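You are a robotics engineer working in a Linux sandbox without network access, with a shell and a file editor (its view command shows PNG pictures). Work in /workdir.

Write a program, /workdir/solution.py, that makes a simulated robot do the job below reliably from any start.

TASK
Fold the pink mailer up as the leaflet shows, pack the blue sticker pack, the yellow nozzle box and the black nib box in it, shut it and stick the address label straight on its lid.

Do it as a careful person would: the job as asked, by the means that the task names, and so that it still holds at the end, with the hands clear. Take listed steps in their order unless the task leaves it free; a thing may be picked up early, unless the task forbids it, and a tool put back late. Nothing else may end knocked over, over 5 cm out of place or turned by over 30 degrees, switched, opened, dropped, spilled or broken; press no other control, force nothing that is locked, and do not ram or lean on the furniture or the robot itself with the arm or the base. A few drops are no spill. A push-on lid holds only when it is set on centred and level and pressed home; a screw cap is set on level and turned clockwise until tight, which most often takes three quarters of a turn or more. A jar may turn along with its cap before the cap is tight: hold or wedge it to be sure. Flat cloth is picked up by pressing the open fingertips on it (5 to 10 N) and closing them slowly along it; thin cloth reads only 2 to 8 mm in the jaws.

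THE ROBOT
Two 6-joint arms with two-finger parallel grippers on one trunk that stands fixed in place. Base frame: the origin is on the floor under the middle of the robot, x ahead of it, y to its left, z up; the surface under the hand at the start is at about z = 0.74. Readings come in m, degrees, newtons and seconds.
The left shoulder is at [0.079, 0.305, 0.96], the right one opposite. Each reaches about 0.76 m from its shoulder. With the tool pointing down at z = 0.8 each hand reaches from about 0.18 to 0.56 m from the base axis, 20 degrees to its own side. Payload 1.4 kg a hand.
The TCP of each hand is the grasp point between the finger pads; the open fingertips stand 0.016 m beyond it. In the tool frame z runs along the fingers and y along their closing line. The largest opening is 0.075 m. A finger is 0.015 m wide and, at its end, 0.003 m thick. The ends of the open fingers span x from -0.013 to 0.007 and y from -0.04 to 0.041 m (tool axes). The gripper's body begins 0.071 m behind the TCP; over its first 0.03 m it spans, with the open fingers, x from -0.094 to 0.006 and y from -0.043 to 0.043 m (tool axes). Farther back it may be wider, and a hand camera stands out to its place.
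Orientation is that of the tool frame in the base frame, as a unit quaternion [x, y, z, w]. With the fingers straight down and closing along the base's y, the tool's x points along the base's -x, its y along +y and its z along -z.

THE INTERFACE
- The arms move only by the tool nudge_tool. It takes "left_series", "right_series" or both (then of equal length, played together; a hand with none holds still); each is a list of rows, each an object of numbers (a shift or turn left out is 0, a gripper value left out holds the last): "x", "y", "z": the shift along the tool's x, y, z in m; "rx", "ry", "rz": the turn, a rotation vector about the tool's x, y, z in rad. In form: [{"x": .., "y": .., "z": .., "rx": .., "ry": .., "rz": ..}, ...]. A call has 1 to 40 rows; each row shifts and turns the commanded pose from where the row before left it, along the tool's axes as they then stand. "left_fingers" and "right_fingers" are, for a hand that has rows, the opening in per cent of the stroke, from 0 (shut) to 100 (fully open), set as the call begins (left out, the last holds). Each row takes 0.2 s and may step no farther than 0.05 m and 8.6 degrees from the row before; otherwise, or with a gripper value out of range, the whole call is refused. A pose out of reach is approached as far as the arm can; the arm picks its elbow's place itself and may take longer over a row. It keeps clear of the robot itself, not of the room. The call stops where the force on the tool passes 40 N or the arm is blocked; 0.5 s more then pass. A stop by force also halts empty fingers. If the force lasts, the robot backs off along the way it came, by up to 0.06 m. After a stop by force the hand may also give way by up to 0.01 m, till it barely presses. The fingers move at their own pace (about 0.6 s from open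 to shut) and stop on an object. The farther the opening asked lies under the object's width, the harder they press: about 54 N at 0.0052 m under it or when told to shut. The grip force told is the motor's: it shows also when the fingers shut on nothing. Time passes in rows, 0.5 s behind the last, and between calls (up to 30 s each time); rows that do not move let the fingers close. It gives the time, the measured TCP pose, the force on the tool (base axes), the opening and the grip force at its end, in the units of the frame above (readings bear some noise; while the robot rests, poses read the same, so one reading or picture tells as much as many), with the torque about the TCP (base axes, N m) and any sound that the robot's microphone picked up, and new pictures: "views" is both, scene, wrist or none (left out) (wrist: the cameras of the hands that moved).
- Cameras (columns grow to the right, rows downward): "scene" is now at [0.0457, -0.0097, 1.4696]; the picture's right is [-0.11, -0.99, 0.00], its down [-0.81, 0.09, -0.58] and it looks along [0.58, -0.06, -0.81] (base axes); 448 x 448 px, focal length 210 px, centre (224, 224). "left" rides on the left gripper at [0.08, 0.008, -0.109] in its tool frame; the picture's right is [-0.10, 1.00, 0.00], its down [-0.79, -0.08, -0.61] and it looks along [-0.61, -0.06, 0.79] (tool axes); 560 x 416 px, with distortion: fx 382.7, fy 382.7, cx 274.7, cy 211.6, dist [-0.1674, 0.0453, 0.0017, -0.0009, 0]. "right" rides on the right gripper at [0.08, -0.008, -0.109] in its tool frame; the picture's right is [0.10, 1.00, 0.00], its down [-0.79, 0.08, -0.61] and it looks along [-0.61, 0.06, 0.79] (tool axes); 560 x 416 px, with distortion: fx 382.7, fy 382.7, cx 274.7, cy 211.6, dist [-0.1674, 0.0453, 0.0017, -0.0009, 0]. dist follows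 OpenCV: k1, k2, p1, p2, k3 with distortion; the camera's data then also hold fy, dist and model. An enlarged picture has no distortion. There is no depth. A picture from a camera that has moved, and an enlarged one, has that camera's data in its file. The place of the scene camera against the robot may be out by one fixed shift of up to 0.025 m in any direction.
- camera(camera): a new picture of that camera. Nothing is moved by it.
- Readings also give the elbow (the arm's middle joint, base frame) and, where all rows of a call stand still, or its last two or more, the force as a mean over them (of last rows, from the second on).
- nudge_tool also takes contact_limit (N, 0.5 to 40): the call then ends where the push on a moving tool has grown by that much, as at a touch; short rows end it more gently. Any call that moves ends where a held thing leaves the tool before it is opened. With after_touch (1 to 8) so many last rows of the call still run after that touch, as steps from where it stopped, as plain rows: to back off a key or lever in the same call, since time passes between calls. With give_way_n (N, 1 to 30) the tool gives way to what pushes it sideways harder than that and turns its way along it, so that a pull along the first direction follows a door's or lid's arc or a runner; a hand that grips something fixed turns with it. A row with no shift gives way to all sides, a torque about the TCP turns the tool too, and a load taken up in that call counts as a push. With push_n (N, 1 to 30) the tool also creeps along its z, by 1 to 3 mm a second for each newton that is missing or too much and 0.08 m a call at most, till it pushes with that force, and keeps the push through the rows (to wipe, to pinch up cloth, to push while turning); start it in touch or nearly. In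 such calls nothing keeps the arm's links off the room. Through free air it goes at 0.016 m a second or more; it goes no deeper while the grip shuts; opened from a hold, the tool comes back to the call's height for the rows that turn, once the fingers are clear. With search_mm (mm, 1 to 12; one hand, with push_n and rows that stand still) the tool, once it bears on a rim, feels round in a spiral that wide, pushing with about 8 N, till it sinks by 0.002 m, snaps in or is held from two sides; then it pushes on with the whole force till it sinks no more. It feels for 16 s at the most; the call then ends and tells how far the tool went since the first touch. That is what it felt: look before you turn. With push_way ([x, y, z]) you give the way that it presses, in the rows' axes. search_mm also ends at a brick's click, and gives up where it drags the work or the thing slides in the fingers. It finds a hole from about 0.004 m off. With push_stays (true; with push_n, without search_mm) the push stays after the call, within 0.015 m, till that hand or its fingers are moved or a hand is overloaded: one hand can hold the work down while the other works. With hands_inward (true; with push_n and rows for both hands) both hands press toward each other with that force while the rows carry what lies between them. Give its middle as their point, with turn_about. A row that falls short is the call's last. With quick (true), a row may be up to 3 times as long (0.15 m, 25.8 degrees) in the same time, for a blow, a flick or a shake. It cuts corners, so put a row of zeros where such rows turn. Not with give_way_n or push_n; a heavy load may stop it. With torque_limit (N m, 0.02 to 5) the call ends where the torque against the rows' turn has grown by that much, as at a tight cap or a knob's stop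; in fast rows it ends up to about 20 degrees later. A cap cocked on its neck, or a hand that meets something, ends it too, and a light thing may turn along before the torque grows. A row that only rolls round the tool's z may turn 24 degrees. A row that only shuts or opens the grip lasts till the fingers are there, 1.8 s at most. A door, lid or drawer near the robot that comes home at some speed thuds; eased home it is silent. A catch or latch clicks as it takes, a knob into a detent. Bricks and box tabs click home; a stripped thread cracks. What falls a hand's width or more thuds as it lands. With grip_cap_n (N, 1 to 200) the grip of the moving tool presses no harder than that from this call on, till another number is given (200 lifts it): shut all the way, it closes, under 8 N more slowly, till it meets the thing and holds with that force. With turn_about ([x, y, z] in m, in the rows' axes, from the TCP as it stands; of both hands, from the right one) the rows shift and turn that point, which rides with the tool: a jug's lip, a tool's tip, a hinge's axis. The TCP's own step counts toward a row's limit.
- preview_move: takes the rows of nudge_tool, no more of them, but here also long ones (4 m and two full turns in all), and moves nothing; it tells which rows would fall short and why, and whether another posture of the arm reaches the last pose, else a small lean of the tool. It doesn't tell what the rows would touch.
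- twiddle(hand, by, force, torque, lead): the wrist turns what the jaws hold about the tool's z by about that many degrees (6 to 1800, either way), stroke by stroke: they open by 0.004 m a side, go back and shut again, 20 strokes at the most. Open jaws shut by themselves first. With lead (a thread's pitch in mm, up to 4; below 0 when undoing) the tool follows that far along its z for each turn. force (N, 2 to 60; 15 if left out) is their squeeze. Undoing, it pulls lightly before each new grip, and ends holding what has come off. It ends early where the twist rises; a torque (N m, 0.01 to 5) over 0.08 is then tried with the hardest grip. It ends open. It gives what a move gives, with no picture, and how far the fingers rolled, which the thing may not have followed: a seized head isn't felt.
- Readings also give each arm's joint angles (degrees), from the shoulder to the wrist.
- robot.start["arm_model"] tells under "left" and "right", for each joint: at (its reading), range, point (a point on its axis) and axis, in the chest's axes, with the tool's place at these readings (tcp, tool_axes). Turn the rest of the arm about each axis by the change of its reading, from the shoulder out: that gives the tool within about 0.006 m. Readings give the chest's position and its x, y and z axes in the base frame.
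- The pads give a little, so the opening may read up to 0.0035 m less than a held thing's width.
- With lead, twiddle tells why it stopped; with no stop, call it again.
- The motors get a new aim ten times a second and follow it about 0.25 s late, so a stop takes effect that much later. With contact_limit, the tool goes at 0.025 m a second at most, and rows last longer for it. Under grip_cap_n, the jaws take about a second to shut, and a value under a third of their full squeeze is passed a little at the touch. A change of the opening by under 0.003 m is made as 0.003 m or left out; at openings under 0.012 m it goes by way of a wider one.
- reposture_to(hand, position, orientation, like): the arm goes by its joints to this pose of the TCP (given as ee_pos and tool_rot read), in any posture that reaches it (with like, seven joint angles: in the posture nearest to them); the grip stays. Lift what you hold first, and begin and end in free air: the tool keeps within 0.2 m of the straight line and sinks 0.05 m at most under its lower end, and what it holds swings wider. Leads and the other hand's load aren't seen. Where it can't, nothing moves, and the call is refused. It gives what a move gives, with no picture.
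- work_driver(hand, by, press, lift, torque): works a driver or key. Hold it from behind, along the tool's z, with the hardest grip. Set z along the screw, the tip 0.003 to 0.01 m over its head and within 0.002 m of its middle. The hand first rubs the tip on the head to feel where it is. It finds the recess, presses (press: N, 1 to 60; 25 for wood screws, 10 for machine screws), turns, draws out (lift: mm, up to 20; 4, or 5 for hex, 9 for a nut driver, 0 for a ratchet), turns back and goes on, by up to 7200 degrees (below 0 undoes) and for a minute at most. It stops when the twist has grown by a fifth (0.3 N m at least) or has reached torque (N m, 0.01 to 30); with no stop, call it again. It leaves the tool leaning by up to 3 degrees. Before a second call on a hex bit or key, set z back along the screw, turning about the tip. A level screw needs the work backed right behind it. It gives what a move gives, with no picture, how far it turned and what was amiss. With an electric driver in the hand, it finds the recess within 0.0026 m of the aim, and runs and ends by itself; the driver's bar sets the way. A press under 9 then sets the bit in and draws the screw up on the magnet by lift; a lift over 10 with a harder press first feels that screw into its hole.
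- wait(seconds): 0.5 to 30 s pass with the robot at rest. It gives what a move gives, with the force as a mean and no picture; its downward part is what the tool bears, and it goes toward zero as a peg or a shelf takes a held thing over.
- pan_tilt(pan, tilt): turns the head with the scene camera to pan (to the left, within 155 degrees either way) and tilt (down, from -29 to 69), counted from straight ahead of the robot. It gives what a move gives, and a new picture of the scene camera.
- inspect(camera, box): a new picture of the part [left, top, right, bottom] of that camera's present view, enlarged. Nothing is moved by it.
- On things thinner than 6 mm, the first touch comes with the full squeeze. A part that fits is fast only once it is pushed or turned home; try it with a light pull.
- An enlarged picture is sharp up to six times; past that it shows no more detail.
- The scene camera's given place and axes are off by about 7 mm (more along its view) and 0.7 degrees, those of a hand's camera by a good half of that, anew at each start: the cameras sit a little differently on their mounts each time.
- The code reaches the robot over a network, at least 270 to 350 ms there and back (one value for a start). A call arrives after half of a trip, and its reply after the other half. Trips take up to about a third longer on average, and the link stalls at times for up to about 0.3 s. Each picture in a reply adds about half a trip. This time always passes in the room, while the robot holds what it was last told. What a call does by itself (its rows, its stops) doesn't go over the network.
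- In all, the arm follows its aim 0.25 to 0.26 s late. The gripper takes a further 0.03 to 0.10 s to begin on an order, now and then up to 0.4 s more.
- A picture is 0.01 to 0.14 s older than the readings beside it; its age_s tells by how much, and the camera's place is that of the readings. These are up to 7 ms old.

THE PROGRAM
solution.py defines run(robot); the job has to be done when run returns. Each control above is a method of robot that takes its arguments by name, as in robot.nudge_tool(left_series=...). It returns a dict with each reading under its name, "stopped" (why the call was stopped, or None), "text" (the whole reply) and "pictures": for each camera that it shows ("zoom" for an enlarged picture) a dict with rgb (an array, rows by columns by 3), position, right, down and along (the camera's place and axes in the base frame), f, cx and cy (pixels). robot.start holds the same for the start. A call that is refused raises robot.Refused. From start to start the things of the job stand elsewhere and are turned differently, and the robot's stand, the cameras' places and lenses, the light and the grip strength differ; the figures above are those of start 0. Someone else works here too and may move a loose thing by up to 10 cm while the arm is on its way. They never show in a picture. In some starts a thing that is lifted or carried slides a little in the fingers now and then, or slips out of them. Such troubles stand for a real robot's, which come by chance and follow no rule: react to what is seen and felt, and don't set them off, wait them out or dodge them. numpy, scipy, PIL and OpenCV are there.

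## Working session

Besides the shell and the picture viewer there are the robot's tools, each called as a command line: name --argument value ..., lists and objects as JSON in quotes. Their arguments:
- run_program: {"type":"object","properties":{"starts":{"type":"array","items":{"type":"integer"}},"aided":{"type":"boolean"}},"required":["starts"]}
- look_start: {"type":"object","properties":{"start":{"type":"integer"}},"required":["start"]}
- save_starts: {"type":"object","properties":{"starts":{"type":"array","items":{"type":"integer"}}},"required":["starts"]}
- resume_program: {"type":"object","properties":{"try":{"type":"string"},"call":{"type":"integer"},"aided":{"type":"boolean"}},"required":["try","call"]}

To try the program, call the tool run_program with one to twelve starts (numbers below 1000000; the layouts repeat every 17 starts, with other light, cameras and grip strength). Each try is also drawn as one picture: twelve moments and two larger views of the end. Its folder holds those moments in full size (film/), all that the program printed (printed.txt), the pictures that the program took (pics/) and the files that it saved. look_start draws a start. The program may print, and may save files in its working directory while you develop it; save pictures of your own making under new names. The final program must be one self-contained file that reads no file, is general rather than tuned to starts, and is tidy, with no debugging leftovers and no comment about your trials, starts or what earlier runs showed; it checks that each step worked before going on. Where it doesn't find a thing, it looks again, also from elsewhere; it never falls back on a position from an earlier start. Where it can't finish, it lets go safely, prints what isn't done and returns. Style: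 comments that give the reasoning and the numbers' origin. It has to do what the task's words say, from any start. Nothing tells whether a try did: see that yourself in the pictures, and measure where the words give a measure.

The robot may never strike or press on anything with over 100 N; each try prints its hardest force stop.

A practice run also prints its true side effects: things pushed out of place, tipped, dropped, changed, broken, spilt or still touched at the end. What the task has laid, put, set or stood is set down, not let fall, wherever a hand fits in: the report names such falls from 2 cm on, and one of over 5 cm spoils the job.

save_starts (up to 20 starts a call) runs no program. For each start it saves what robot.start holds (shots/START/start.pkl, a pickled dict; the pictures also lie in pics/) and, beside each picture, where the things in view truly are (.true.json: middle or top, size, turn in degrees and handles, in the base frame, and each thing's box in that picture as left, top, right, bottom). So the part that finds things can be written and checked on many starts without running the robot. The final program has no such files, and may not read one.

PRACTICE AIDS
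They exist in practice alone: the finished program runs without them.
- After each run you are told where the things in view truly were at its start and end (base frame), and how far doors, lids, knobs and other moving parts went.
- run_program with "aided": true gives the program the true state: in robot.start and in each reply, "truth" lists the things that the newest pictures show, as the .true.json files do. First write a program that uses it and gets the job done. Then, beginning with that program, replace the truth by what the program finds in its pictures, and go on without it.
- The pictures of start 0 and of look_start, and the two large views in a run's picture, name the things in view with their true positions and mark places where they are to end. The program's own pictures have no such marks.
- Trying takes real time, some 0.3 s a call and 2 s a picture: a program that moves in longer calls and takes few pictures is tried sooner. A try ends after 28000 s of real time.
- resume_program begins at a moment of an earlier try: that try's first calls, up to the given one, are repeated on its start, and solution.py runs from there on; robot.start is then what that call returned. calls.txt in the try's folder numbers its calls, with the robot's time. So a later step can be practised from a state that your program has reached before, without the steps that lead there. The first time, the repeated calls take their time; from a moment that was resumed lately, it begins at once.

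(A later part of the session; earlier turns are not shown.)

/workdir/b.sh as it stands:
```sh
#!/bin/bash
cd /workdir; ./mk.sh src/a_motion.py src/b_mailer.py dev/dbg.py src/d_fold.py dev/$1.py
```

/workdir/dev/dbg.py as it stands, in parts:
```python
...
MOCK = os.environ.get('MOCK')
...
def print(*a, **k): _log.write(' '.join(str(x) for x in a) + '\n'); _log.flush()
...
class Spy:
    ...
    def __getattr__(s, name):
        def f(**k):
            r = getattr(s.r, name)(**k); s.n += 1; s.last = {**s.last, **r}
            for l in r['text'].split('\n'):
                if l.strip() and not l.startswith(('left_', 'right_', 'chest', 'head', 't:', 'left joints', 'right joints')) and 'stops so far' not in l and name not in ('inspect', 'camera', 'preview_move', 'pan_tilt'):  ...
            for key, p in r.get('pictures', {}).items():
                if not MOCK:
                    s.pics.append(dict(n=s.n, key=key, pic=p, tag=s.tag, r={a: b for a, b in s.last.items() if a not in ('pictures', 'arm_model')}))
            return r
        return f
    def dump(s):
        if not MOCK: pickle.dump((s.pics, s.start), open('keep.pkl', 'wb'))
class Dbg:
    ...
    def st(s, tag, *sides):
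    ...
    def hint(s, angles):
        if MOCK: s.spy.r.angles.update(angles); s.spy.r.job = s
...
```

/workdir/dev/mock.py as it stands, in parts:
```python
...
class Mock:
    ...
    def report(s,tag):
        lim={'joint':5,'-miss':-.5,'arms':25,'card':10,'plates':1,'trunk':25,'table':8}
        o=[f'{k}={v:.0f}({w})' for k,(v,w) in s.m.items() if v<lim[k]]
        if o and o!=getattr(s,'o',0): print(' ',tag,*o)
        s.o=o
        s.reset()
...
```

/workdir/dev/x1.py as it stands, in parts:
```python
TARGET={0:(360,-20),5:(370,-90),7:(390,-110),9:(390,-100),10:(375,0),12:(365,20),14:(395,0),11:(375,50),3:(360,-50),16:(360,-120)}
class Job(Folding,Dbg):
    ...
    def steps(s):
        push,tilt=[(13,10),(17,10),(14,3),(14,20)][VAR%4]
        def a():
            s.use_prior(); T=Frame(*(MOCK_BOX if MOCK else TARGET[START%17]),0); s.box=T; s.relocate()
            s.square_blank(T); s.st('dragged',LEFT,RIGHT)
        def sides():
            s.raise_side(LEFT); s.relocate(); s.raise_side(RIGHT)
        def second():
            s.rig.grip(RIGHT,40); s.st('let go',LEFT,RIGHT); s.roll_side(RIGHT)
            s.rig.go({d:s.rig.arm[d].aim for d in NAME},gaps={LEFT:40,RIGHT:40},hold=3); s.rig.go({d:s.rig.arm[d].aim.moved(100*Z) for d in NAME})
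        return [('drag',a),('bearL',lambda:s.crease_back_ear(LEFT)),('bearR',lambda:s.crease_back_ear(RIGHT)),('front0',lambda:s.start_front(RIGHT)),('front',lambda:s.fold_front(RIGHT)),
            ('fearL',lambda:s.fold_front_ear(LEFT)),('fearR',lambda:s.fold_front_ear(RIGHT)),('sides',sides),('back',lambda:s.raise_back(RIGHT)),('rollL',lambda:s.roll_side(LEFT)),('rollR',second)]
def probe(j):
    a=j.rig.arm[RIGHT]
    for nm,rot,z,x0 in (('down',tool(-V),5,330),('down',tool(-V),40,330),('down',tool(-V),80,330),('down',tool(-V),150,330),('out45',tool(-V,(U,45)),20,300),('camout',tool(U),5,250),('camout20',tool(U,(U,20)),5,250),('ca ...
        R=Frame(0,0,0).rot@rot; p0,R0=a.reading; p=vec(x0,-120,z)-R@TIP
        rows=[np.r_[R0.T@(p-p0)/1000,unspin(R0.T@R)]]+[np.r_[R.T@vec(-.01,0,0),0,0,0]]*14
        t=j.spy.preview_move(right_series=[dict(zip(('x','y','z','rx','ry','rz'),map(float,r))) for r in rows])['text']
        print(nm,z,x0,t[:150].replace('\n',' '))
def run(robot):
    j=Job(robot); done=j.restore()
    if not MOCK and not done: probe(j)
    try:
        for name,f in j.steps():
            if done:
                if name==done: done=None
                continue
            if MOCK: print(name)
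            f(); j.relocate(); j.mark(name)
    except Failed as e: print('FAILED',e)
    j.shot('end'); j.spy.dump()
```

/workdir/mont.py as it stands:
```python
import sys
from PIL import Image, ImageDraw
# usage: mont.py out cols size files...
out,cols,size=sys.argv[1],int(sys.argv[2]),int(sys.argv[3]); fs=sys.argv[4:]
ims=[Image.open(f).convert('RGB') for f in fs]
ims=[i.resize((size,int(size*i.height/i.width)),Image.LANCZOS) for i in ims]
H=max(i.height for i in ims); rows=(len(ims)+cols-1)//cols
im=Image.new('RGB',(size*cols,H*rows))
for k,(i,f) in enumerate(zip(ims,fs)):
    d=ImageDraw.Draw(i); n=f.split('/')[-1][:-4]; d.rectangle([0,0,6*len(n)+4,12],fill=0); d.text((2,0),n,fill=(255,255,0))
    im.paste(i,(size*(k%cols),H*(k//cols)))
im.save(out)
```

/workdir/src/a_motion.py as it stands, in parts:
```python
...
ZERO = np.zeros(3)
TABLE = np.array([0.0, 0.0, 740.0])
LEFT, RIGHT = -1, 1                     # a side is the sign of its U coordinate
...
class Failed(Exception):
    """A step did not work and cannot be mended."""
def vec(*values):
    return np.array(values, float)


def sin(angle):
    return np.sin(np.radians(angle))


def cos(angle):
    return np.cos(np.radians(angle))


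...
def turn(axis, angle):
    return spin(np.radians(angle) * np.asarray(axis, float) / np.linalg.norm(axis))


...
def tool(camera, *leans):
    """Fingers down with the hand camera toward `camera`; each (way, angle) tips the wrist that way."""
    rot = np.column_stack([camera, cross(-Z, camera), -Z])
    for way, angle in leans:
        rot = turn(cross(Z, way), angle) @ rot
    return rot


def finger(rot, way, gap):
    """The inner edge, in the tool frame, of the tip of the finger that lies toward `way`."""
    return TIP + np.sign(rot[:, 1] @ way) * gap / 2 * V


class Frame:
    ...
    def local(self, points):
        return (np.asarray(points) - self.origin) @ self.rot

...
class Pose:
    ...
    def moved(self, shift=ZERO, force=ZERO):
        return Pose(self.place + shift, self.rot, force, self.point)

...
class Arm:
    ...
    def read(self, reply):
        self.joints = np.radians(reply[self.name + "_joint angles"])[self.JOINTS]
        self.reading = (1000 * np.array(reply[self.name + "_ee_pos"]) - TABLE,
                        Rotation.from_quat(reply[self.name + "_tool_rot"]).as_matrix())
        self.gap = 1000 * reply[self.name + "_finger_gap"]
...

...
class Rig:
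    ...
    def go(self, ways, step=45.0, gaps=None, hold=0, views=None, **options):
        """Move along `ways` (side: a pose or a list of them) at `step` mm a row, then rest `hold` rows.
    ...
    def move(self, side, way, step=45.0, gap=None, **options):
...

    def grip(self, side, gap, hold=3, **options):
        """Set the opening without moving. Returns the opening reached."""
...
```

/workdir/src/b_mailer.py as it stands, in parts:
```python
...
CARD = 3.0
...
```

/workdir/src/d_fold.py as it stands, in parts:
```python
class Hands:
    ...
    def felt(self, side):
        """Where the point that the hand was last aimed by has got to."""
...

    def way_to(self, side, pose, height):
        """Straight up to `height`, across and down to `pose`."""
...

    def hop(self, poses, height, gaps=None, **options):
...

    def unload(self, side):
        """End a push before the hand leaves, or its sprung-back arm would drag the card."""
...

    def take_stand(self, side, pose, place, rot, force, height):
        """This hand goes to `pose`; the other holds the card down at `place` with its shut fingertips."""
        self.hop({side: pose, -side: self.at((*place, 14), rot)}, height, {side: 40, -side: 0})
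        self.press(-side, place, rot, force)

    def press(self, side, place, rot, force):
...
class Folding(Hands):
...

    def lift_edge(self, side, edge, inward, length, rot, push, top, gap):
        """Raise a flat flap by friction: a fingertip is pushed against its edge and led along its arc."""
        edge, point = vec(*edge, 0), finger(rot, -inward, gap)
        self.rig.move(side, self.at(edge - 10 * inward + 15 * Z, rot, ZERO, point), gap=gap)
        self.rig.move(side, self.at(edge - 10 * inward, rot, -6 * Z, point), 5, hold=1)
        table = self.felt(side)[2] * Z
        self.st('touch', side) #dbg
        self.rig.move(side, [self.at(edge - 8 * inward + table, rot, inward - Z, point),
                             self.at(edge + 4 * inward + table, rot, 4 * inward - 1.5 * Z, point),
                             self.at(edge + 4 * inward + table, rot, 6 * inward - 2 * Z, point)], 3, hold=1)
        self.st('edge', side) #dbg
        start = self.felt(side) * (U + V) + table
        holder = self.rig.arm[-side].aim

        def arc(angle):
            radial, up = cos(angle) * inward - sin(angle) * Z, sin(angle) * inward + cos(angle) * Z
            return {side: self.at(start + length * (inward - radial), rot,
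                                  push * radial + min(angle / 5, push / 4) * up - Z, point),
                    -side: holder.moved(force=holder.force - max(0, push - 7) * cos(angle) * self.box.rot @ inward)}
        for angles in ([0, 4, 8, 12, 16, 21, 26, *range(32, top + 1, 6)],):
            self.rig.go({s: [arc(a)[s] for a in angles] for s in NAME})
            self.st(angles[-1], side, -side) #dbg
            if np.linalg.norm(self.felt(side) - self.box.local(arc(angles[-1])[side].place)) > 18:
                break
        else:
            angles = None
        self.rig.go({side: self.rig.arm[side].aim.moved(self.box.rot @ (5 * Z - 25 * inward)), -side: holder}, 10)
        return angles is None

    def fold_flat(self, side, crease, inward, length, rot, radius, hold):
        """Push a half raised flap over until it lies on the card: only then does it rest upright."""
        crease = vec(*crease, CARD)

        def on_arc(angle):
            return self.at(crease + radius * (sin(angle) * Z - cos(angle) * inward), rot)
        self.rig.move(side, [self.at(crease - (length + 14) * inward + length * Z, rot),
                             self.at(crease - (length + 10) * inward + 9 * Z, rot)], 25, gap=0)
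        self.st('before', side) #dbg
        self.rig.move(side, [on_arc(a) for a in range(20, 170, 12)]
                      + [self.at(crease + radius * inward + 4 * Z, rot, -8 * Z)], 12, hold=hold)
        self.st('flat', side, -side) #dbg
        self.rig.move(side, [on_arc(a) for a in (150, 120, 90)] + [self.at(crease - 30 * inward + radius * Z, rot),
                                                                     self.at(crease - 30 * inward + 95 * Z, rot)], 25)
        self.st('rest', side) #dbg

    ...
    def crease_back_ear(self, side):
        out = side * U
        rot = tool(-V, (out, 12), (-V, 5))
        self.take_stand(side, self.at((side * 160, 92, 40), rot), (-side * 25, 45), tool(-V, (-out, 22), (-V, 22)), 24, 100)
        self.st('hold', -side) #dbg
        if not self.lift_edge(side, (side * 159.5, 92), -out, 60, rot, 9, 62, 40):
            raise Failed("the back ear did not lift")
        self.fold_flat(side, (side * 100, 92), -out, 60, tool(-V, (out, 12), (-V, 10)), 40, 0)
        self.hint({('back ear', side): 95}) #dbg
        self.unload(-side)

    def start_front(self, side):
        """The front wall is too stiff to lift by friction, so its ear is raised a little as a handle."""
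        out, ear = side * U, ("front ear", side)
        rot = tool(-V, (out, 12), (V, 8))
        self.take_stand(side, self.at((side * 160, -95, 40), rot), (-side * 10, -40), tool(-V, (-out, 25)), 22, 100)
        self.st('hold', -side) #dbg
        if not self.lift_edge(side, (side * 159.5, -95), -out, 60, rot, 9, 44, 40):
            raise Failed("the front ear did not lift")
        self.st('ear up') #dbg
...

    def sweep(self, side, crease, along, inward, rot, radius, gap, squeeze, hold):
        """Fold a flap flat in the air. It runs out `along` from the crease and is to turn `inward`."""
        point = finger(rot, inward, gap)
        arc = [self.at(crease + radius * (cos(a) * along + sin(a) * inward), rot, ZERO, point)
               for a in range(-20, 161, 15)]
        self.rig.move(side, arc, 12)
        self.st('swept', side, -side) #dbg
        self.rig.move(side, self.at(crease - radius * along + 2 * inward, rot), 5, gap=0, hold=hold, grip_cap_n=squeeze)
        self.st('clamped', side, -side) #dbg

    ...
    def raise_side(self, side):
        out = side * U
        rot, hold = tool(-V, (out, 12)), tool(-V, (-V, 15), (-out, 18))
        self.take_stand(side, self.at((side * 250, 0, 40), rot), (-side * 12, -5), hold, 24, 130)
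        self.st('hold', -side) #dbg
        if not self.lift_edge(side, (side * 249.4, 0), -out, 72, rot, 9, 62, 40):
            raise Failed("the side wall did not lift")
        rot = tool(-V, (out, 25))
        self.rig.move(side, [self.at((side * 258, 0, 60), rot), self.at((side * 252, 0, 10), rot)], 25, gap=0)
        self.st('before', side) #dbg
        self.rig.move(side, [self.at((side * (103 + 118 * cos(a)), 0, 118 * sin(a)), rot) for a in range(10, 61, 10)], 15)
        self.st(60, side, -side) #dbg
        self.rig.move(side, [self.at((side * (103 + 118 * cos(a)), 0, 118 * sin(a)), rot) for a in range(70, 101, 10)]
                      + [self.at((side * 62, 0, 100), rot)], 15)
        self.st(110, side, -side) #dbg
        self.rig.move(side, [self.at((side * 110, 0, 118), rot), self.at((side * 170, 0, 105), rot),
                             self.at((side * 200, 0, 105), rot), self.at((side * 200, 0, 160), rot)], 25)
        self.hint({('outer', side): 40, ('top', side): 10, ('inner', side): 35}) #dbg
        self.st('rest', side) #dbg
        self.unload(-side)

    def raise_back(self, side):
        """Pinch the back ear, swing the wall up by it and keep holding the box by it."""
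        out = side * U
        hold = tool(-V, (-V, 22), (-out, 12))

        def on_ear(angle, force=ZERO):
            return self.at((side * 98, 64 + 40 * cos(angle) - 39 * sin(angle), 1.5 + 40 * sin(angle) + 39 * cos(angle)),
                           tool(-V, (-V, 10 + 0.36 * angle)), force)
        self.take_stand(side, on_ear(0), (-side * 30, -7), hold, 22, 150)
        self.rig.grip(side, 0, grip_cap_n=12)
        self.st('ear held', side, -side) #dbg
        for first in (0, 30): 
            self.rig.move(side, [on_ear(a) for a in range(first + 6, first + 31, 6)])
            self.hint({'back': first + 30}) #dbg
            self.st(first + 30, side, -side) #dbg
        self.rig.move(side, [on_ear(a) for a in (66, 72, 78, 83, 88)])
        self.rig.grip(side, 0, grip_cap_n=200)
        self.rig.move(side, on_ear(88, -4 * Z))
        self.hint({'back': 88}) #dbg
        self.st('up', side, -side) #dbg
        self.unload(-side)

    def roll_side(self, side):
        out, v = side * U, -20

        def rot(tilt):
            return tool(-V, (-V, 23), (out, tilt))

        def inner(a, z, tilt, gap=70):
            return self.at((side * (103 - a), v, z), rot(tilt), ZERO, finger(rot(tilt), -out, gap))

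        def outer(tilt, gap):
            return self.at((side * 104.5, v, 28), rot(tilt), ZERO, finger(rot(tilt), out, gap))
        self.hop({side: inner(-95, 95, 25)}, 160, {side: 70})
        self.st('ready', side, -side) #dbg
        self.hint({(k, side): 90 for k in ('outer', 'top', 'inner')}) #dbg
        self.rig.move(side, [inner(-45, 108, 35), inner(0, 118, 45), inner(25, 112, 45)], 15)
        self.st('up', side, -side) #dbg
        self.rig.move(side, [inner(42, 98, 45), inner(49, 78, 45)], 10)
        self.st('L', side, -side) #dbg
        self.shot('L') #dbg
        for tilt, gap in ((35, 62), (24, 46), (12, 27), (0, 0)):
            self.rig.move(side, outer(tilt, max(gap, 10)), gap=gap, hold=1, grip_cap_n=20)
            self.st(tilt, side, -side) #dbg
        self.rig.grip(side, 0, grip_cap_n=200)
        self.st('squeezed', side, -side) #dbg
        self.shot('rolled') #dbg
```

```bash
cd /workdir; grep -v '^\[' runs/024_start143/log.txt | cut -c1-200; python3 mont.py pics/m1.png 4 380 runs/024_start143/z_*.png
```

```text
r 10 0 9 4 tab -2.3 e(-142.1,-0.1) 0.2(z10.9 v-116 N-0)
r 0 0 9 4 tab -0.4 e(-139.9,2.5) 0.0(z7.2 v-112 N0)
  !! 24 right hand out of reach, approached as far as the arm can: row 1 (row 1: the arm would meet the other arm; short by 0.003 m and 1.0 degrees)
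r -6 0 9 4 tab 3.5 e(-128.4,1.2) 0.0(z-1.6 v-93 N0)
  !! 28 stopped in row 8 (right hand): the force on the tool passed its limit at 46 N (the readings are from after the stop); the commanded pose is now the measured one
r 20 0 9 4 tab -0.8 e(-112.1,8.0) 0.0(z12.7 v-87 N0)
r 4 10 9 4 tab -2.0 e(-140.9,1.0) 1.5(z8.6 v-109 N0)
  !! 38 right hand out of reach, approached as far as the arm can: row 7 (row 7: the arm would meet the other arm; short by 0.003 m and 1.0 degrees)
  !! 39 right hand out of reach, approached as far as the arm can: row 1 (row 1: the arm would meet the other arm; short by 0.025 m and 4.0 degrees)
  !! 40 right hand out of reach, approached as far as the arm can: row 1 (row 1: the arm would meet the other arm; short by 0.026 m and 4.0 degrees)
  !! 41 right hand out of reach, approached as far as the arm can: row 1 (row 1: the arm would meet the other arm; short by 0.028 m and 4.0 degrees)
r 4 -8 9 4 tab -1.2 e(-111.3,1.8) 0.0(z1.8 v-111 N4) 0.0(z1.8 v-111 N4) 0.0(z1.8 v-111 N4)
r 4 0 5 4 tab -0.6 e(-123.4,0.9) 0.0(z6.9 v-89 N0)
  !! 51 right hand out of reach, approached as far as the arm can: row 4 (row 4: the arm would meet the other arm; short by 0.004 m and 0.0 degrees)
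r 4 0 9 9 tab -0.5 e(-123.6,0.5) 0.0(z8.0 v-66 N1)
  !! 56 right hand out of reach, approached as far as the arm can: row 1 (row 1: the arm would meet the other arm; short by 0.008 m and 0.0 degrees)
r 4 0 9 1 tab 0.5 e(-95.2,3.0) 0.0(z7.1 v-70 N7)
  !! 59 left hand out of reach, approached as far as the arm can: row 4 (row 4: the arm would meet the other arm; short by 0.013 m and 4.0 degrees)
  !! 59 right hand out of reach, approached as far as the arm can: row 4 (row 4: the arm would meet the other arm; short by 0.01 m and 4.0 degrees)
  !! 59 stopped in row 4 (left hand): the arm was blocked (arm near the other arm); the commanded pose is now the measured one
  !! 60 right hand out of reach, approached as far as the arm can: row 2 (row 2: the arm would meet the other arm; short by 0.006 m and 2.0 degrees)
  !! 61 left hand out of reach, approached as far as the arm can: row 1 (row 1: the arm would meet the other arm; short by 0.015 m and 5.0 degrees)
  !! 62 left hand out of reach, approached as far as the arm can: row 1 (row 1: the arm would meet the other arm; short by 0.004 m and 1.0 degrees)
  !! 63 left hand out of reach, approached as far as the arm can: row 1 (row 1: the arm would meet the other arm; short by 0.003 m and 1.0 degrees)
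  !! 65 left hand out of reach, approached as far as the arm can: row 1 (row 1: the arm would meet the other arm; short by 0.008 m and 7.0 degrees)
  !! 67 left hand out of reach, approached as far as the arm can: row 1 (row 1: the arm would meet the other arm; short by 0.009 m and 7.0 degrees)
  !! 68 left hand out of reach, approached as far as the arm can: row 1 (row 1: the arm would meet the other arm; short by 0.01 m and 7.0 degrees)
l 10 0 9 4 tab 84.3 e(-7.1,0.0) 0.0(z0.0 v-7 N0) 0.0(z0.0 v-7 N-1) 0.0(z0.0 v-7 N-1)
  !! 69 left hand out of reach, approached as far as the arm can: row 1 (row 1: the arm would meet the other arm; short by 0.009 m and 0.0 degrees)
  !! 70 left hand out of reach, approached as far as the arm can: row 1 (row 1: the arm would meet the other arm; short by 0.022 m and 7.0 degrees)
  !! 71 left hand out of reach, approached as far as the arm can: row 1 (row 1: the arm would meet the other arm; short by 0.005 m and 1.0 degrees)
  !! 72 left hand out of reach, approached as far as the arm can: row 1 (row 1: the arm would meet the other arm; short by 0.003 m and 1.0 degrees)
  !! 74 left hand out of reach, approached as far as the arm can: row 1 (row 1: the arm would meet the other arm; short by 0.008 m and 7.0 degrees)
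  !! 76 left hand out of reach, approached as far as the arm can: row 1 (row 1: the arm would meet the other arm; short by 0.01 m and 7.0 degrees)
  !! 77 left hand out of reach, approached as far as the arm can: row 1 (row 1: the arm would meet the other arm; short by 0.01 m and 7.0 degrees)
l 0 0 9 4 tab 84.4 e(-7.1,0.0) 0.0(z0.0 v-7 N-1) 0.0(z0.0 v-7 N-0) 0.0(z0.0 v-7 N-1)
  !! 78 left hand out of reach, approached as far as the arm can: row 1 (row 1: the arm would meet the other arm; short by 0.009 m and 0.0 degrees)
  !! 79 left hand out of reach, approached as far as the arm can: row 1 (row 1: the arm would meet the other arm; short by 0.022 m and 7.0 degrees)
  !! 80 left hand out of reach, approached as far as the arm can: row 1 (row 1: the arm would meet the other arm; short by 0.005 m and 1.0 degrees)
  !! 81 left hand out of reach, approached as far as the arm can: row 7 (row 7: the arm would meet the other arm; short by 0.003 m and 1.0 degrees)
  !! 82 left hand out of reach, approached as far as the arm can: row 1 (row 1: the arm would meet the other arm; short by 0.008 m and 7.0 degrees)
  !! 83 left hand out of reach, approached as far as the arm can: row 1 (row 1: the arm would meet the other arm; short by 0.01 m and 6.0 degrees)
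  !! 84 left hand out of reach, approached as far as the arm can: row 1 (row 1: the arm would meet the other arm; short by 0.01 m and 7.0 degrees)
l -6 0 9 4 tab 84.4 e(-7.1,0.0) 0.0(z0.0 v-7 N-2) 0.0(z0.0 v-7 N-2) 0.0(z0.0 v-7 N-1)
  !! 85 left hand out of reach, approached as far as the arm can: row 1 (row 1: the arm would meet the other arm; short by 0.009 m and 0.0 degrees)
  !! 86 left hand out of reach, approached as far as the arm can: row 1 (row 1: the arm would meet the other arm; short by 0.022 m and 7.0 degrees)
  !! 87 left hand out of reach, approached as far as the arm can: row 1 (row 1: the arm would meet the other arm; short by 0.005 m and 2.0 degrees)
  !! 88 left hand out of reach, approached as far as the arm can: row 14 (row 14: the arm would meet the other arm; short by 0.003 m and 1.0 degrees)
  !! 89 left hand out of reach, approached as far as the arm can: row 1 (row 1: the arm would meet the other arm; short by 0.007 m and 8.0 degrees)
  !! 90 left hand out of reach, approached as far as the arm can: row 1 (row 1: the arm would meet the other arm; short by 0.009 m and 8.0 degrees)
  !! 91 left hand out of reach, approached as far as the arm can: row 1 (row 1: the arm would meet the other arm; short by 0.01 m and 8.0 degrees)
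l 20 0 9 4 tab 84.3 e(-7.2,0.0) 0.0(z0.0 v-7 N-1) 0.0(z0.0 v-7 N-1) 0.0(z0.0 v-7 N-1)
  !! 92 left hand out of reach, approached as far as the arm can: row 1 (row 1: the arm would meet the other arm; short by 0.009 m and 0.0 degrees)
  !! 93 left hand out of reach, approached as far as the arm can: row 1 (row 1: the arm would meet the other arm; short by 0.027 m and 6.0 degrees)
  !! 94 left hand out of reach, approached as far as the arm can: row 1 (row 1: the arm would meet the other arm; short by 0.005 m and 1.0 degrees)
  !! 95 left hand out of reach, approached as far as the arm can: row 3 (row 3: the arm would meet the other arm; short by 0.003 m and 1.0 degrees)
  !! 96 left hand out of reach, approached as far as the arm can: row 1 (row 1: the arm would meet the other arm; short by 0.01 m and 6.0 degrees)
  !! 97 left hand out of reach, approached as far as the arm can: row 1 (row 1: the arm would meet the other arm; short by 0.011 m and 6.0 degrees)
  !! 98 left hand out of reach, approached as far as the arm can: row 1 (row 1: the arm would meet the other arm; short by 0.012 m and 6.0 degrees)
l 4 10 9 4 tab 84.2 e(-7.2,0.0) 0.0(z0.0 v-7 N-1) 0.0(z0.0 v-7 N-1) 0.0(z0.0 v-7 N-2)
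  !! 99 left hand out of reach, approached as far as the arm can: row 1 (row 1: the arm would meet the other arm; short by 0.009 m and 0.0 degrees)
  !! 100 left hand out of reach, approached as far as the arm can: row 1 (row 1: the arm would meet the other arm; short by 0.019 m and 7.0 degrees)
  !! 101 left hand out of reach, approached as far as the arm can: row 1 (row 1: the arm would meet the other arm; short by 0.005 m and 2.0 degrees)
  !! 102 left hand out of reach, approached as far as the arm can: row 1 (row 1: the arm would meet the other arm; short by 0.003 m and 1.0 degrees)
  !! 103 left hand out of reach, approached as far as the arm can: row 1 (row 1: the arm would meet the other arm; short by 0.007 m and 7.0 degrees)
  !! 104 left hand out of reach, approached as far as the arm can: row 1 (row 1: the arm would meet the other arm; short by 0.008 m and 7.0 degrees)
  !! 105 left hand out of reach, approached as far as the arm can: row 1 (row 1: the arm would meet the other arm; short by 0.009 m and 7.0 degrees)
l 4 -8 9 4 tab 84.2 e(-7.2,0.0) 0.0(z0.0 v-7 N-2) 0.0(z0.0 v-7 N-1) 0.0(z0.0 v-7 N-1)
  !! 106 left hand out of reach, approached as far as the arm can: row 1 (row 1: the arm would meet the other arm; short by 0.009 m and 0.0 degrees)
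  !! 107 left hand out of reach, approached as far as the arm can: row 1 (row 1: the arm would meet the other arm; short by 0.022 m and 7.0 degrees)
  !! 108 left hand out of reach, approached as far as the arm can: row 1 (row 1: the arm would meet the other arm; short by 0.005 m and 1.0 degrees)
  !! 109 left hand out of reach, approached as far as the arm can: row 2 (row 2: the arm would meet the other arm; short by 0.003 m and 1.0 degrees)
  !! 110 left hand out of reach, approached as far as the arm can: row 1 (row 1: the arm would meet the other arm; short by 0.006 m and 7.0 degrees)
  !! 111 left hand out of reach, approached as far as the arm can: row 1 (row 1: the arm would meet the other arm; short by 0.008 m and 7.0 degrees)
  !! 112 left hand out of reach, approached as far as the arm can: row 1 (row 1: the arm would meet the other arm; short by 0.008 m and 7.0 degrees)
l 4 0 5 4 tab 84.2 e(-7.2,0.0) 0.0(z0.0 v-7 N-0) 0.0(z0.0 v-7 N-2) 0.0(z0.0 v-7 N-1)
  !! 113 left hand out of reach, approached as far as the arm can: row 1 (row 1: the arm would meet the other arm; short by 0.009 m and 0.0 degrees)
  !! 114 left hand out of reach, approached as far as the arm can: row 1 (row 1: the arm would meet the other arm; short by 0.022 m and 7.0 degrees)
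  !! 115 left hand out of reach, approached as far as the arm can: row 1 (row 1: the arm would meet the other arm; short by 0.005 m and 1.0 degrees)
  !! 116 left hand out of reach, approached as far as the arm can: row 6 (row 6: the arm would meet the other arm; short by 0.003 m and 1.0 degrees)
  !! 117 left hand out of reach, approached as far as the arm can: row 1 (row 1: the arm would meet the other arm; short by 0.008 m and 7.0 degrees)
  !! 118 left hand out of reach, approached as far as the arm can: row 1 (row 1: the arm would meet the other arm; short by 0.009 m and 7.0 degrees)
  !! 119 left hand out of reach, approached as far as the arm can: row 1 (row 1: the arm would meet the other arm; short by 0.011 m and 7.0 degrees)
l 4 0 9 9 tab 84.2 e(-7.2,0.0) 0.0(z0.0 v-7 N-1) 0.0(z0.0 v-7 N-1) 0.0(z0.0 v-7 N-1)
  !! 120 left hand out of reach, approached as far as the arm can: row 1 (row 1: the arm would meet the other arm; short by 0.009 m and 0.0 degrees)
  !! 121 left hand out of reach, approached as far as the arm can: row 1 (row 1: the arm would meet the other arm; short by 0.022 m and 7.0 degrees)
  !! 122 left hand out of reach, approached as far as the arm can: row 1 (row 1: the arm would meet the other arm; short by 0.005 m and 1.0 degrees)
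  !! 123 left hand out of reach, approached as far as the arm can: row 5 (row 5: the arm would meet the other arm; short by 0.003 m and 1.0 degrees)
  !! 124 left hand out of reach, approached as far as the arm can: row 1 (row 1: the arm would meet the other arm; short by 0.009 m and 7.0 degrees)
  !! 125 left hand out of reach, approached as far as the arm can: row 1 (row 1: the arm would meet the other arm; short by 0.01 m and 7.0 degrees)
  !! 126 left hand out of reach, approached as far as the arm can: row 1 (row 1: the arm would meet the other arm; short by 0.01 m and 7.0 degrees)
l 4 0 9 1 tab 84.2 e(-7.2,0.0) 0.0(z0.0 v-7 N-1) 0.0(z0.0 v-7 N-1) 0.0(z0.0 v-7 N-1)
  !! 127 left hand out of reach, approached as far as the arm can: row 1 (row 1: the arm would meet the other arm; short by 0.009 m and 0.0 degrees)
```

View /workdir/pics/m1.png

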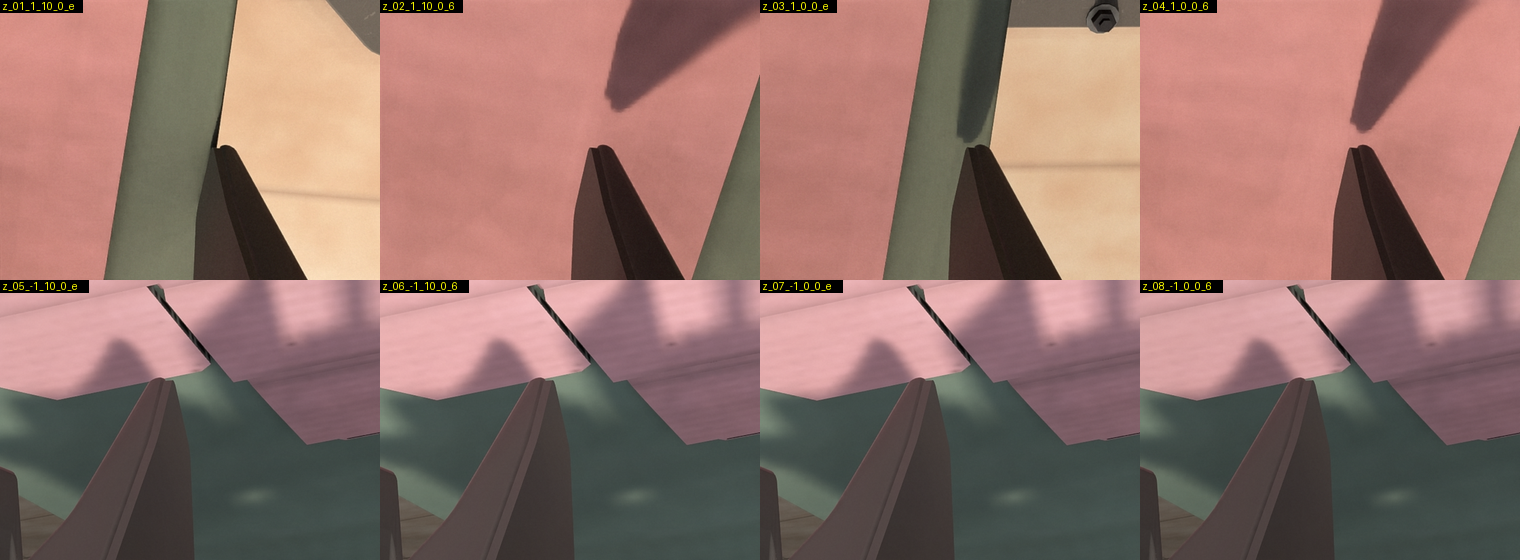

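```bash
cd /workdir
python3 - <<'EOF'
p='/workdir/src/d_fold.py'; s=open(p).read()
a=s.index('    def lift_edge(self'); b=s.index('    def fold_flat(self')
s=s[:a]+'''    def lift_edge(self, side, edge, inward, length, rot, push=9.0, top=62, gap=40):
        """Raise a flat flap by friction: a fingertip is pushed against its edge and led along its arc."""
        edge, point = vec(*edge, 0), finger(rot, -inward, gap)

        def at(place, force=ZERO):
            return self.at(place, rot, force, point)
        for attempt in range(4):
            clear = edge - (9 + 2 * attempt) * inward
            self.rig.move(side, [at(clear + 35 * Z), at(clear + 12 * Z)], 25, gap=gap)
            self.rig.move(side, at(clear, -6 * Z), 5, hold=1)
            table = self.felt(side)[2] * Z
            self.st('touch', side) #dbg
            # The tip skims to the edge, is pressed down beside it and only then pushed hard.
            near = edge + 3 * inward + table
            self.rig.move(side, [at(clear + table + inward, inward), at(near, 3 * inward), at(near, 3 * inward - 8 * Z),
                                 at(near, 3 * inward - 8 * Z), at(near, (push - 1) * inward - 4 * Z)], 3, hold=1)
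            self.st('edge', side) #dbg
            start = self.felt(side) * (U + V) + table

            def arc(angle):
                radial, up = cos(angle) * inward - sin(angle) * Z, sin(angle) * inward + cos(angle) * Z
                return at(start + length * (inward - radial), push * radial + min(angle / 8, 1.5) * up - Z)
            self.rig.move(side, [arc(a) for a in (2, 5, 8, 12, 16, 21, 26, *range(32, top + 1, 6))])
            self.st('top', side, -side) #dbg
            # A tip that has slipped off springs inward by the 20 mm or so that the push bends the arm.
            aim = self.rig.arm[side].aim
            slipped = (self.box.local(aim.place) - self.felt(side)) @ self.box.rot.T @ aim.force < -6 * push
            self.rig.move(side, [aim.moved(force=aim.force / 3), aim.moved(self.box.rot @ (8 * Z - 30 * inward))], 12)
            if not slipped:
                return
        raise Failed("a flap does not lift off the table")

'''+s[b:]
s=s.replace('''        self.rig.move(side, [self.at(crease - (length + 14) * inward + length * Z, rot),
                             self.at(crease - (length + 10) * inward + 9 * Z, rot)], 25, gap=0)
''','''        self.rig.move(side, self.at(crease - (length + 14) * inward + length * Z, rot), 25, gap=0, hold=2)
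        self.rig.move(side, self.at(crease - (length + 10) * inward + 9 * Z, rot), 25)
''')
s=s.replace('''        if not self.lift_edge(side, (side * 159.5, 92), -out, 60, rot, 9, 62, 40):
            raise Failed("the back ear did not lift")
''','''        self.lift_edge(side, (side * 159.5, 92), -out, 60, rot)
''')
a=s.index('    def start_front(self'); b=s.index('    def sweep(self')
s=s[:a]+'''    def swing_back(self, side, rest, lean, by, hold=0):
        """Pinch the back ear while the wall rests at `rest` and turn the hand about the wall's crease."""
        crease = vec(0, 64, CARD / 2)

        def on_ear(angle, above=0.0):
            about = turn(U, angle)
            rot = about @ tool(-V, (-V, lean - rest))
            return self.at(crease + about @ vec(side * 99, 38, 36) - above * rot[:, 2], rot)
        self.rig.move(side, on_ear(rest), 25, gap=36)
        self.rig.grip(side, 0, grip_cap_n=200)
        self.st('ear held', side, -side) #dbg
        way = [on_ear(a) for a in np.linspace(rest, rest + by, int(by / 6) + 1)[1:]]
        for pose, a in zip(way, np.linspace(rest, rest + by, int(by / 6) + 1)[1:]): #dbg
            if MOCK: self.hint({'back': a}); self.rig.move(side, pose) #dbg
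        self.rig.move(side, way[-1:] if MOCK else way, hold=hold)
        self.st('swung', side, -side) #dbg
        return on_ear

    def crease_back(self, side):
        out = side * U
        self.take_stand(side, self.at((side * 99, 102, 85), tool(-V, (-V, 8))), (-side * 30, -7),
                        tool(-V, (-V, 22), (-out, 15)), 22, 110)
        for rest, lean, by, then in ((0, 6, 54, 25), (25, 0, 60, 46)):
            on_ear = self.swing_back(side, rest, lean, by, 15)
            self.hint({'back': then}) #dbg
            self.rig.move(side, [on_ear(a) for a in np.linspace(rest + by, then + 8, 5)])
            self.rig.grip(side, 36)
            self.st('let go', side) #dbg
        self.rig.move(side, on_ear(then + 8, 50))
        self.unload(-side)

    def fold_front(self, side):
        out = side * U
        rot, hold, u = tool(out, (out, 15), (-V, 6)), tool(-out, (-out, 36)), side * 45
        self.take_stand(side, self.at((u, -130, 45), rot), (-side * 5, 24), hold, 25, 130)
        self.st('hold', -side) #dbg
        self.lift_edge(side, (u, -135), V, 71, rot)
        self.hint({'front': 28}) #dbg
        rot, u = tool(out, (out, 34), (-V, 4)), side * 78

        def behind(v, z, gap, force=ZERO):
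            return self.at((u, v, z), rot, force, finger(rot, -V, gap))

        def on_arc(angle):
            return behind(-64 - 54 * cos(angle), 3 + 54 * sin(angle), 24)
        # The pad takes the edge 16 mm above its tip and rises with it; past upright the tip does the pushing.
        self.rig.move(side, [behind(-142, 70, 62), behind(-142, 16, 62)], 20, gap=62)
        self.st('before', side) #dbg
        self.rig.move(side, [behind(-63 - 71 * cos(a), 71 * sin(a) - 17, 62, 2 * V) for a in range(28, 77, 8)], 8)
        self.hint({'front': 90}) #dbg
        self.st('up', side, -side) #dbg
        self.rig.move(side, [on_arc(a) for a in range(95, 171, 12)] + [behind(-10, 7, 24, -8 * Z)], 12, gap=24, hold=3)
        self.st('flat', side, -side) #dbg
        self.rig.move(side, [on_arc(a) for a in (150, 120, 90)] + [behind(-76, 57, 24), behind(-76, 105, 24)], 25)
        self.st('rest', side) #dbg
        self.unload(-side)

'''+s[b:]
s=s.replace('''        if not self.lift_edge(side, (side * 249.4, 0), -out, 72, rot, 9, 62, 40):
            raise Failed("the side wall did not lift")
''','''        self.lift_edge(side, (side * 249.4, 0), -out, 72, rot)
''')
s=s.replace('''        self.rig.move(side, [self.at((side * 258, 0, 60), rot), self.at((side * 252, 0, 10), rot)], 25, gap=0)
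''','''        self.rig.move(side, self.at((side * 264, 0, 60), rot), 25, gap=0, hold=2)
        self.rig.move(side, [self.at((side * 260, 0, 14), rot), self.at((side * 250, 0, 9), rot)], 25)
''')
a=s.index('    def raise_back(self'); b=s.index('    def roll_side(self')
s=s[:a]+'''    def raise_back(self, side):
        """Swing the back wall upright by its ear and keep holding the box by it."""
        out = side * U
        self.take_stand(side, self.at((side * 99, 64, 110), tool(-V)), (-side * 30, -7), tool(-V, (-V, 22), (-out, 12)), 22, 150)
        on_ear = self.swing_back(side, 46, 0, 43)
        self.rig.move(side, on_ear(89).moved(force=-4 * Z))
        self.st('up', side, -side) #dbg
        self.unload(-side)

'''+s[b:]
open(p,'w').write(s)
p='/workdir/dev/dbg.py'; s=open(p).read()
s=s.replace("print('  !!', s.n, l[:170])","s.bad(l)")
s=s.replace("    def dump(s):","""    def bad(s, l):
        s.nb = getattr(s, 'nb', 0) + 1
        if s.nb < 7: print('  !!', s.n, l.replace('hand out of reach, approached as far as the arm can', 'short').replace('(the readings are from after the stop); the commanded pose is now the measured one', '')[:130])
        if s.nb == 12: raise Failed('too many odd replies')
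    def dump(s):""")
open(p,'w').write(s)
p='/workdir/dev/x1.py'; s=open(p).read()
s=s.replace("('front0',lambda:s.start_front(RIGHT))","('back0',lambda:s.crease_back(RIGHT))")
a=s.index('def probe'); b=s.index('def run(robot)'); s=s[:a]+s[b:]
s=s.replace("    if not MOCK and not done: probe(j)\n","")
s=s.replace("5:(370,-90)","5:(405,-90)").replace("9:(390,-100)","9:(405,-90)")
open(p,'w').write(s)
EOF
sed -i "s/'arms':25/'arms':30/" dev/mock.py; ./b.sh x1; python3 dev/mock.py 9 400,-90
```

```text
drag
bearL
bearR
back0
  ear held plates=0(r:f+b/('back ear', 1))
  swung plates=0(r:f+b/('back ear', 1)) card=7(r:cam/('front ear', 1))
  let go card=7(r:cam/('front ear', 1))
front
  hold arms=12(plate/f+b)
  top arms=23(plate/f-b)
  up plates=1(r:f+b/front)
  flat arms=8(f-b/f-b) plates=1(r:f-b/('back ear', 1))
  rest arms=13(f-b/f-b)
fearL
  wall held arms=20(f-b/f-b) plates=0(r:f+b/front)
  clamped plates=0(l:f+b/front)
fearR
  wall held plates=0(l:f+b/front)
  clamped plates=0(r:f-b/front)
sides
back
  ear held card=7(l:plate/('front ear', -1)) plates=1(r:f+b/('back ear', 1))
  swung plates=1(r:f+b/('back ear', 1))
rollL
  ready card=7(l:plate/('front ear', -1))
  0 plates=0(l:f+b/('front ear', -1))
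rollR
  0 plates=0(r:f+b/('front ear', 1))
time 295
```

```bash
cd /workdir; python3 - <<'EOF'
p='/workdir/src/d_fold.py'; s=open(p).read()
s=s.replace("rot, hold, u = tool(out, (out, 15), (-V, 6)), tool(-out, (-out, 36)), side * 45","rot, hold, u = tool(out, (out, 20), (-V, 6)), tool(-V, (-V, 12), (-out, 24)), side * 52")
s=s.replace("rot), (-side * 5, 24), hold, 25, 130)","rot), (-side * 12, 26), hold, 25, 130)")
s=s.replace("rot, u = tool(out, (out, 34), (-V, 4)), side * 78","rot, u = tool(out, (out, 36), (-V, 8)), side * 82")
s=s.replace("54 * sin(angle), 24)","54 * sin(angle), 12)").replace("behind(-10, 7, 24, -8 * Z)], 12, gap=24","behind(-14, 7, 12, -8 * Z)], 12, gap=12").replace("behind(-76, 57, 24), behind(-76, 105, 24)","behind(-76, 57, 12), behind(-76, 105, 12)")
s=s.replace("-64 - 54 * cos(angle), 3 + 54 * sin(angle)","-64 - 50 * cos(angle), 3 + 50 * sin(angle)")
open(p,'w').write(s)
EOF
./b.sh x1; python3 dev/mock.py 9 400,-90 | sed -n '8,18p'
```

```text
front
  hold card=0(l:plate/('back ear', -1)) arms=19(cam/f-b)
  touch arms=18(cam/f-b)
  edge arms=17(cam/f-b)
  top arms=18(cam/f-b)
  flat plates=0(r:f+b/('front ear', 1)) card=2(r:plate/('front ear', 1))
  rest plates=0(r:f+b/('front ear', 1))
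fearL
  wall held card=0(l:plate/('back ear', -1)) plates=0(r:f+b/front)
  clamped plates=0(l:f+b/front)
fearR
```

```bash
cd /workdir; python3 - <<'EOF'
p='/workdir/src/d_fold.py'; s=open(p).read()
s=s.replace("rot, hold, u = tool(out, (out, 20), (-V, 6)), tool(-V, (-V, 12), (-out, 24)), side * 52","rot, hold, u = tool(out, (out, 14), (-V, 12)), tool(-V, (-V, 17), (-out, 24)), side * 74")
s=s.replace("rot), (-side * 12, 26), hold, 25, 130)","rot), (side * 2, 28), hold, 25, 130)")
s=s.replace("rot, u = tool(out, (out, 36), (-V, 8)), side * 82","rot, u = tool(out, (out, 28), (-V, 8)), side * 88")
open(p,'w').write(s)
EOF
./b.sh x1; python3 dev/mock.py 9 400,-90 | sed -n '8,18p'
```

```text
front
  hold arms=16(cam/f+b)
  touch arms=14(cam/f-b)
  edge arms=13(cam/f-b)
  top arms=14(cam/f-b)
  flat card=6(r:plate/('front ear', 1))
fearL
  wall held plates=0(r:f+b/front)
  clamped plates=0(l:f+b/front)
fearR
  wall held plates=0(l:f+b/front)
```

```bash
cd /workdir; python3 - <<'EOF'
p='/workdir/src/d_fold.py'; s=open(p).read()
s=s.replace("tool(out, (out, 14), (-V, 12)), tool(-V, (-V, 17), (-out, 24)), side * 74","tool(out, (out, 12), (-V, 12)), tool(-out, (-out, 34)), side * 62")
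s=s.replace("self.at((u, -130, 45), rot), (side * 2, 28), hold, 25, 130)","self.at((u, -135, 45), rot), (side * 8, 27), hold, 25, 130)")
s=s.replace("        rot, u = tool(out, (out, 28), (-V, 8)), side * 88\n","""        rot, hold, u = tool(out, (out, 22), (-V, 8)), tool(-V, (-V, 17), (-out, 22)), side * 88
        self.unload(-side)
        self.take_stand(side, self.at((u, -125, 80), rot), (-side * 8, 28), hold, 25, 40)
""")
s=s.replace("""        self.hop({side: pose, -side: self.at((*place, 14), rot)}, height, {side: 40, -side: 0})
""","""        self.hop({side: pose, -side: self.at((*place, 14), rot)}, height, {side: 40, -side: 0})
        self.st('hop') #dbg
""")
open(p,'w').write(s)
EOF
./b.sh x1; python3 dev/mock.py 9 400,-90 | sed -n '8,18p'
```

```text
front
  hop arms=11(plate/f+b)
  before card=5(l:plate/('back ear', -1))
  flat arms=27(plate/f-b) card=10(r:plate/('front ear', 1))
fearL
  wall held card=5(l:plate/('back ear', -1)) plates=0(r:f+b/front)
  clamped plates=0(l:f+b/front)
fearR
  wall held plates=0(l:f+b/front)
  clamped plates=0(r:f-b/front)
sides
```

```bash
cd /workdir; python3 - <<'EOF'
p='/workdir/src/d_fold.py'; s=open(p).read()
s=s.replace("""        self.hop({side: pose, -side: self.at((*place, 14), rot)}, height, {side: 40, -side: 0})
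""","""        work, hold = self.way_to(side, pose, height), self.way_to(-side, self.at((*place, 14), rot), height)
        # The working hand makes room before the other comes in.
        self.rig.go({side: work, -side: hold[:1] + hold}, gaps={side: 40, -side: 0})
""")
s=s.replace("tool(-V, (-V, 17), (-out, 22)), side * 88","tool(-V, (-V, 20), (-out, 20)), side * 88").replace("(-side * 8, 28), hold, 25, 40)","(-side * 12, 25), hold, 25, 40)")
open(p,'w').write(s)
EOF
./b.sh x1; python3 dev/mock.py 9 400,-90 | sed -n '1,18p'
```

```text
drag
bearL
bearR
back0
  ear held plates=0(r:f+b/('back ear', 1))
  swung plates=0(r:f+b/('back ear', 1)) card=7(r:cam/('front ear', 1))
  let go card=7(r:cam/('front ear', 1))
front
  hop arms=12(plate/f+b)
  before card=6(l:plate/('back ear', -1))
  flat arms=27(plate/f-b) card=10(r:plate/('front ear', 1))
fearL
  wall held card=6(l:plate/('back ear', -1)) plates=0(r:f+b/front)
  clamped plates=0(l:f+b/front)
fearR
  wall held plates=0(l:f+b/front)
  clamped plates=0(r:f-b/front)
sides
```

run_program --starts '[9]' --aided true

```text
start 9: the program crashed; ended at 89 s after 37 calls; force stops 0; side effects: mo box is still touched; picture: runs/025_start9/film.png
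truly, at the start (base frame, m): pink mailer middle [0.432, -0.023, 0.741], turned -64.0 degrees; blue sticker pack middle [0.521, -0.464, 0.756], turned -101.0 degrees; pink mailer inside top [0.435, -0.022, 0.743], turned -64.0 degrees; yellow nozzle box middle [0.605, -0.48, 0.756], turned -101.0 degrees; black nib box middle [0.438, -0.447, 0.756], turned -101.0 degrees; address label middle [0.372, 0.33, 0.815], turned -106.0 degrees; label feeder middle [0.409, 0.319, 0.777], turned -106.0 degrees; pink mailer left inner wall middle [0.339, 0.172, 0.741], turned to 0.0 degrees (shut 90.0, open 0.0); pink mailer left wall top middle [0.355, 0.137, 0.741], turned to 0.0 degrees (shut 90.0, open 0.0); order goods board middle [0.521, -0.464, 0.744], turned -101.0 degrees; pink mailer left outer wall middle [0.372, 0.102, 0.741], turned to 0.0 degrees (shut 90.0, open 0.0); pink mailer left back ear middle [0.465, 0.135, 0.741], turned to 0.0 degrees (shut 90.0, open 0.0); pink mailer left front ear middle [0.288, 0.05, 0.741], turned to -0.0 degrees (shut 90.0, open 0.0); pink mailer left lid wing middle [0.559, 0.169, 0.741], turned to 0.0 degrees (shut 90.0, open 0.0)
truly, at the end (base frame, m): pink mailer middle [0.409, -0.083, 0.741], turned -85.0 degrees; blue sticker pack middle [0.521, -0.464, 0.756], turned -101.0 degrees; pink mailer inside top [0.413, -0.083, 0.743], turned -85.0 degrees; yellow nozzle box middle [0.605, -0.48, 0.756], turned -101.0 degrees; black nib box middle [0.438, -0.447, 0.756], turned -101.0 degrees; address label middle [0.372, 0.33, 0.815], turned -106.0 degrees; pink mailer right back ear middle [0.51, -0.175, 0.776], turned to 89.2 degrees (shut 90.0, open 0.0); pink mailer left outer wall middle [0.397, 0.055, 0.742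], turned to 0.1 degrees (shut 90.0, open 0.0); pink mailer right outer wall middle [0.421, -0.222, 0.741], turned to 0.0 degrees (shut 90.0, open 0.0); pink mailer front wall middle [0.31, -0.092, 0.742], turned to 0.1 degrees (shut 90.0, open 0.0); pink mailer left back ear middle [0.493, 0.024, 0.776], turned to 91.2 degrees (shut 90.0, open 0.0); pink mailer back wall middle [0.508, -0.075, 0.748], turned to 10.0 degrees (shut 90.0, open 0.0); pink mailer right lid wing middle [0.615, -0.185, 0.765], turned to 0.0 degrees (shut 90.0, open 0.0); pink mailer left front ear middle [0.3, 0.037, 0.742], turned to 0.1 degrees (shut 90.0, open 0.0); pink mailer right wall top middle [0.424, -0.26, 0.742], turned to 0.2 degrees (shut 90.0, open 0.0); pink mailer left wall top middle [0.394, 0.094, 0.742], turned to 0.8 degrees (shut 90.0, open 0.0)
truly, parts that move: pink mailer left inner wall turns from 90 (shut) to 0 (open) degrees: 0 at the start, 0 to 0 on the way, -0 at the end; pink mailer left wall top turns from 90 (shut) to 0 (open) degrees: 0 at the start, 0 to 1 on the way, 0.8 at the end; pink mailer left outer wall turns from 90 (shut) to 0 (open) degrees: 0 at the start, 0 to 0.1 on the way, 0.1 at the end; pink mailer left back ear turns from 90 (shut) to 0 (open) degrees: 0 at the start, 0 to 172 on the way, 91.2 at the end; pink mailer left front ear turns from 90 (shut) to 0 (open) degrees: -0 at the start, -0 to 0.1 on the way, 0.1 at the end; pink mailer left lid wing turns from 90 (shut) to 0 (open) degrees: 0 at the start, 0 to 0.1 on the way, 0.1 at the end; pink mailer right outer wall turns from 90 (shut) to 0 (open) degrees: 0 at the start, 0 to 0 on the way, 0 at the end; pink mailer right wall top turns from 90 (shut) to 0 (open) degrees: 0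 at the start, 0 to 0.2 on the way, 0.2 at the end
Traceback (most recent call last):
  File "solution.py", line 713, in run
    f(); j.relocate(); j.mark(name)
    ~^^
  File "solution.py", line 703, in <lambda>
    return [('drag',a),('bearL',lambda:s.crease_back_ear(LEFT)),('bearR',lambda:s.crease_back_ear(RIGHT)),('back0',lambda:s.crease_back(RIGHT)),('front',lambda:s.fold_front(RIGHT)),
                                                                                                                          ~~~~~~~~~~~~~^^^^^^^
  File "solution.py", line 576, in crease_back
    self.rig.grip(side, 36)
    ~~~~~~~~~~~~~^^^^^^^^^^
  File "solution.py", line 261, in grip
    self.move(side, self.arm[side].aim, gap=gap, hold=hold, **options)
    ~~~~~~~~~^^^^^^^^^^^^^^^^^^^^^^^^^^^^^^^^^^^^^^^^^^^^^^^^^^^^^^^^^
  File "solution.py", line 257, in move
    return self.go({side: way}, step, None if gap is None else {side: gap}, **options)
           ~~~~~~~^^^^^^^^^^^^^^^^^^^^^^^^^^^^^^^^^^^^^^^^^^^^^^^^^^^^^^^^^^^^^^^^^^^^
  File "solution.py", line 248, in go
    reply = self.take(self.robot.nudge_tool(**call))
                      ~~~~~~~~~~~~~~~~~~~~~^^^^^^^^
  File "solution.py", line 357, in f
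    if l.strip() and not l.startswith(('left_', 'right_', 'chest', 'head', 't:', 'left joints', 'right joints')) and 'stops so far' not in l and name not in ('inspect', 'camera', 'preview_move', 'pan_tilt'): s.bad(l)
                                                                                                                                                                                                                ~~~~~^^^
  File "solution.py", line 364, in bad
    s.nb = getattr(s, 'nb', 0) + 1
           ~~~~~~~~~~~~~~~~~~~~^~~
TypeError: unsupported operand type(s) for +: 'function' and 'int'
```

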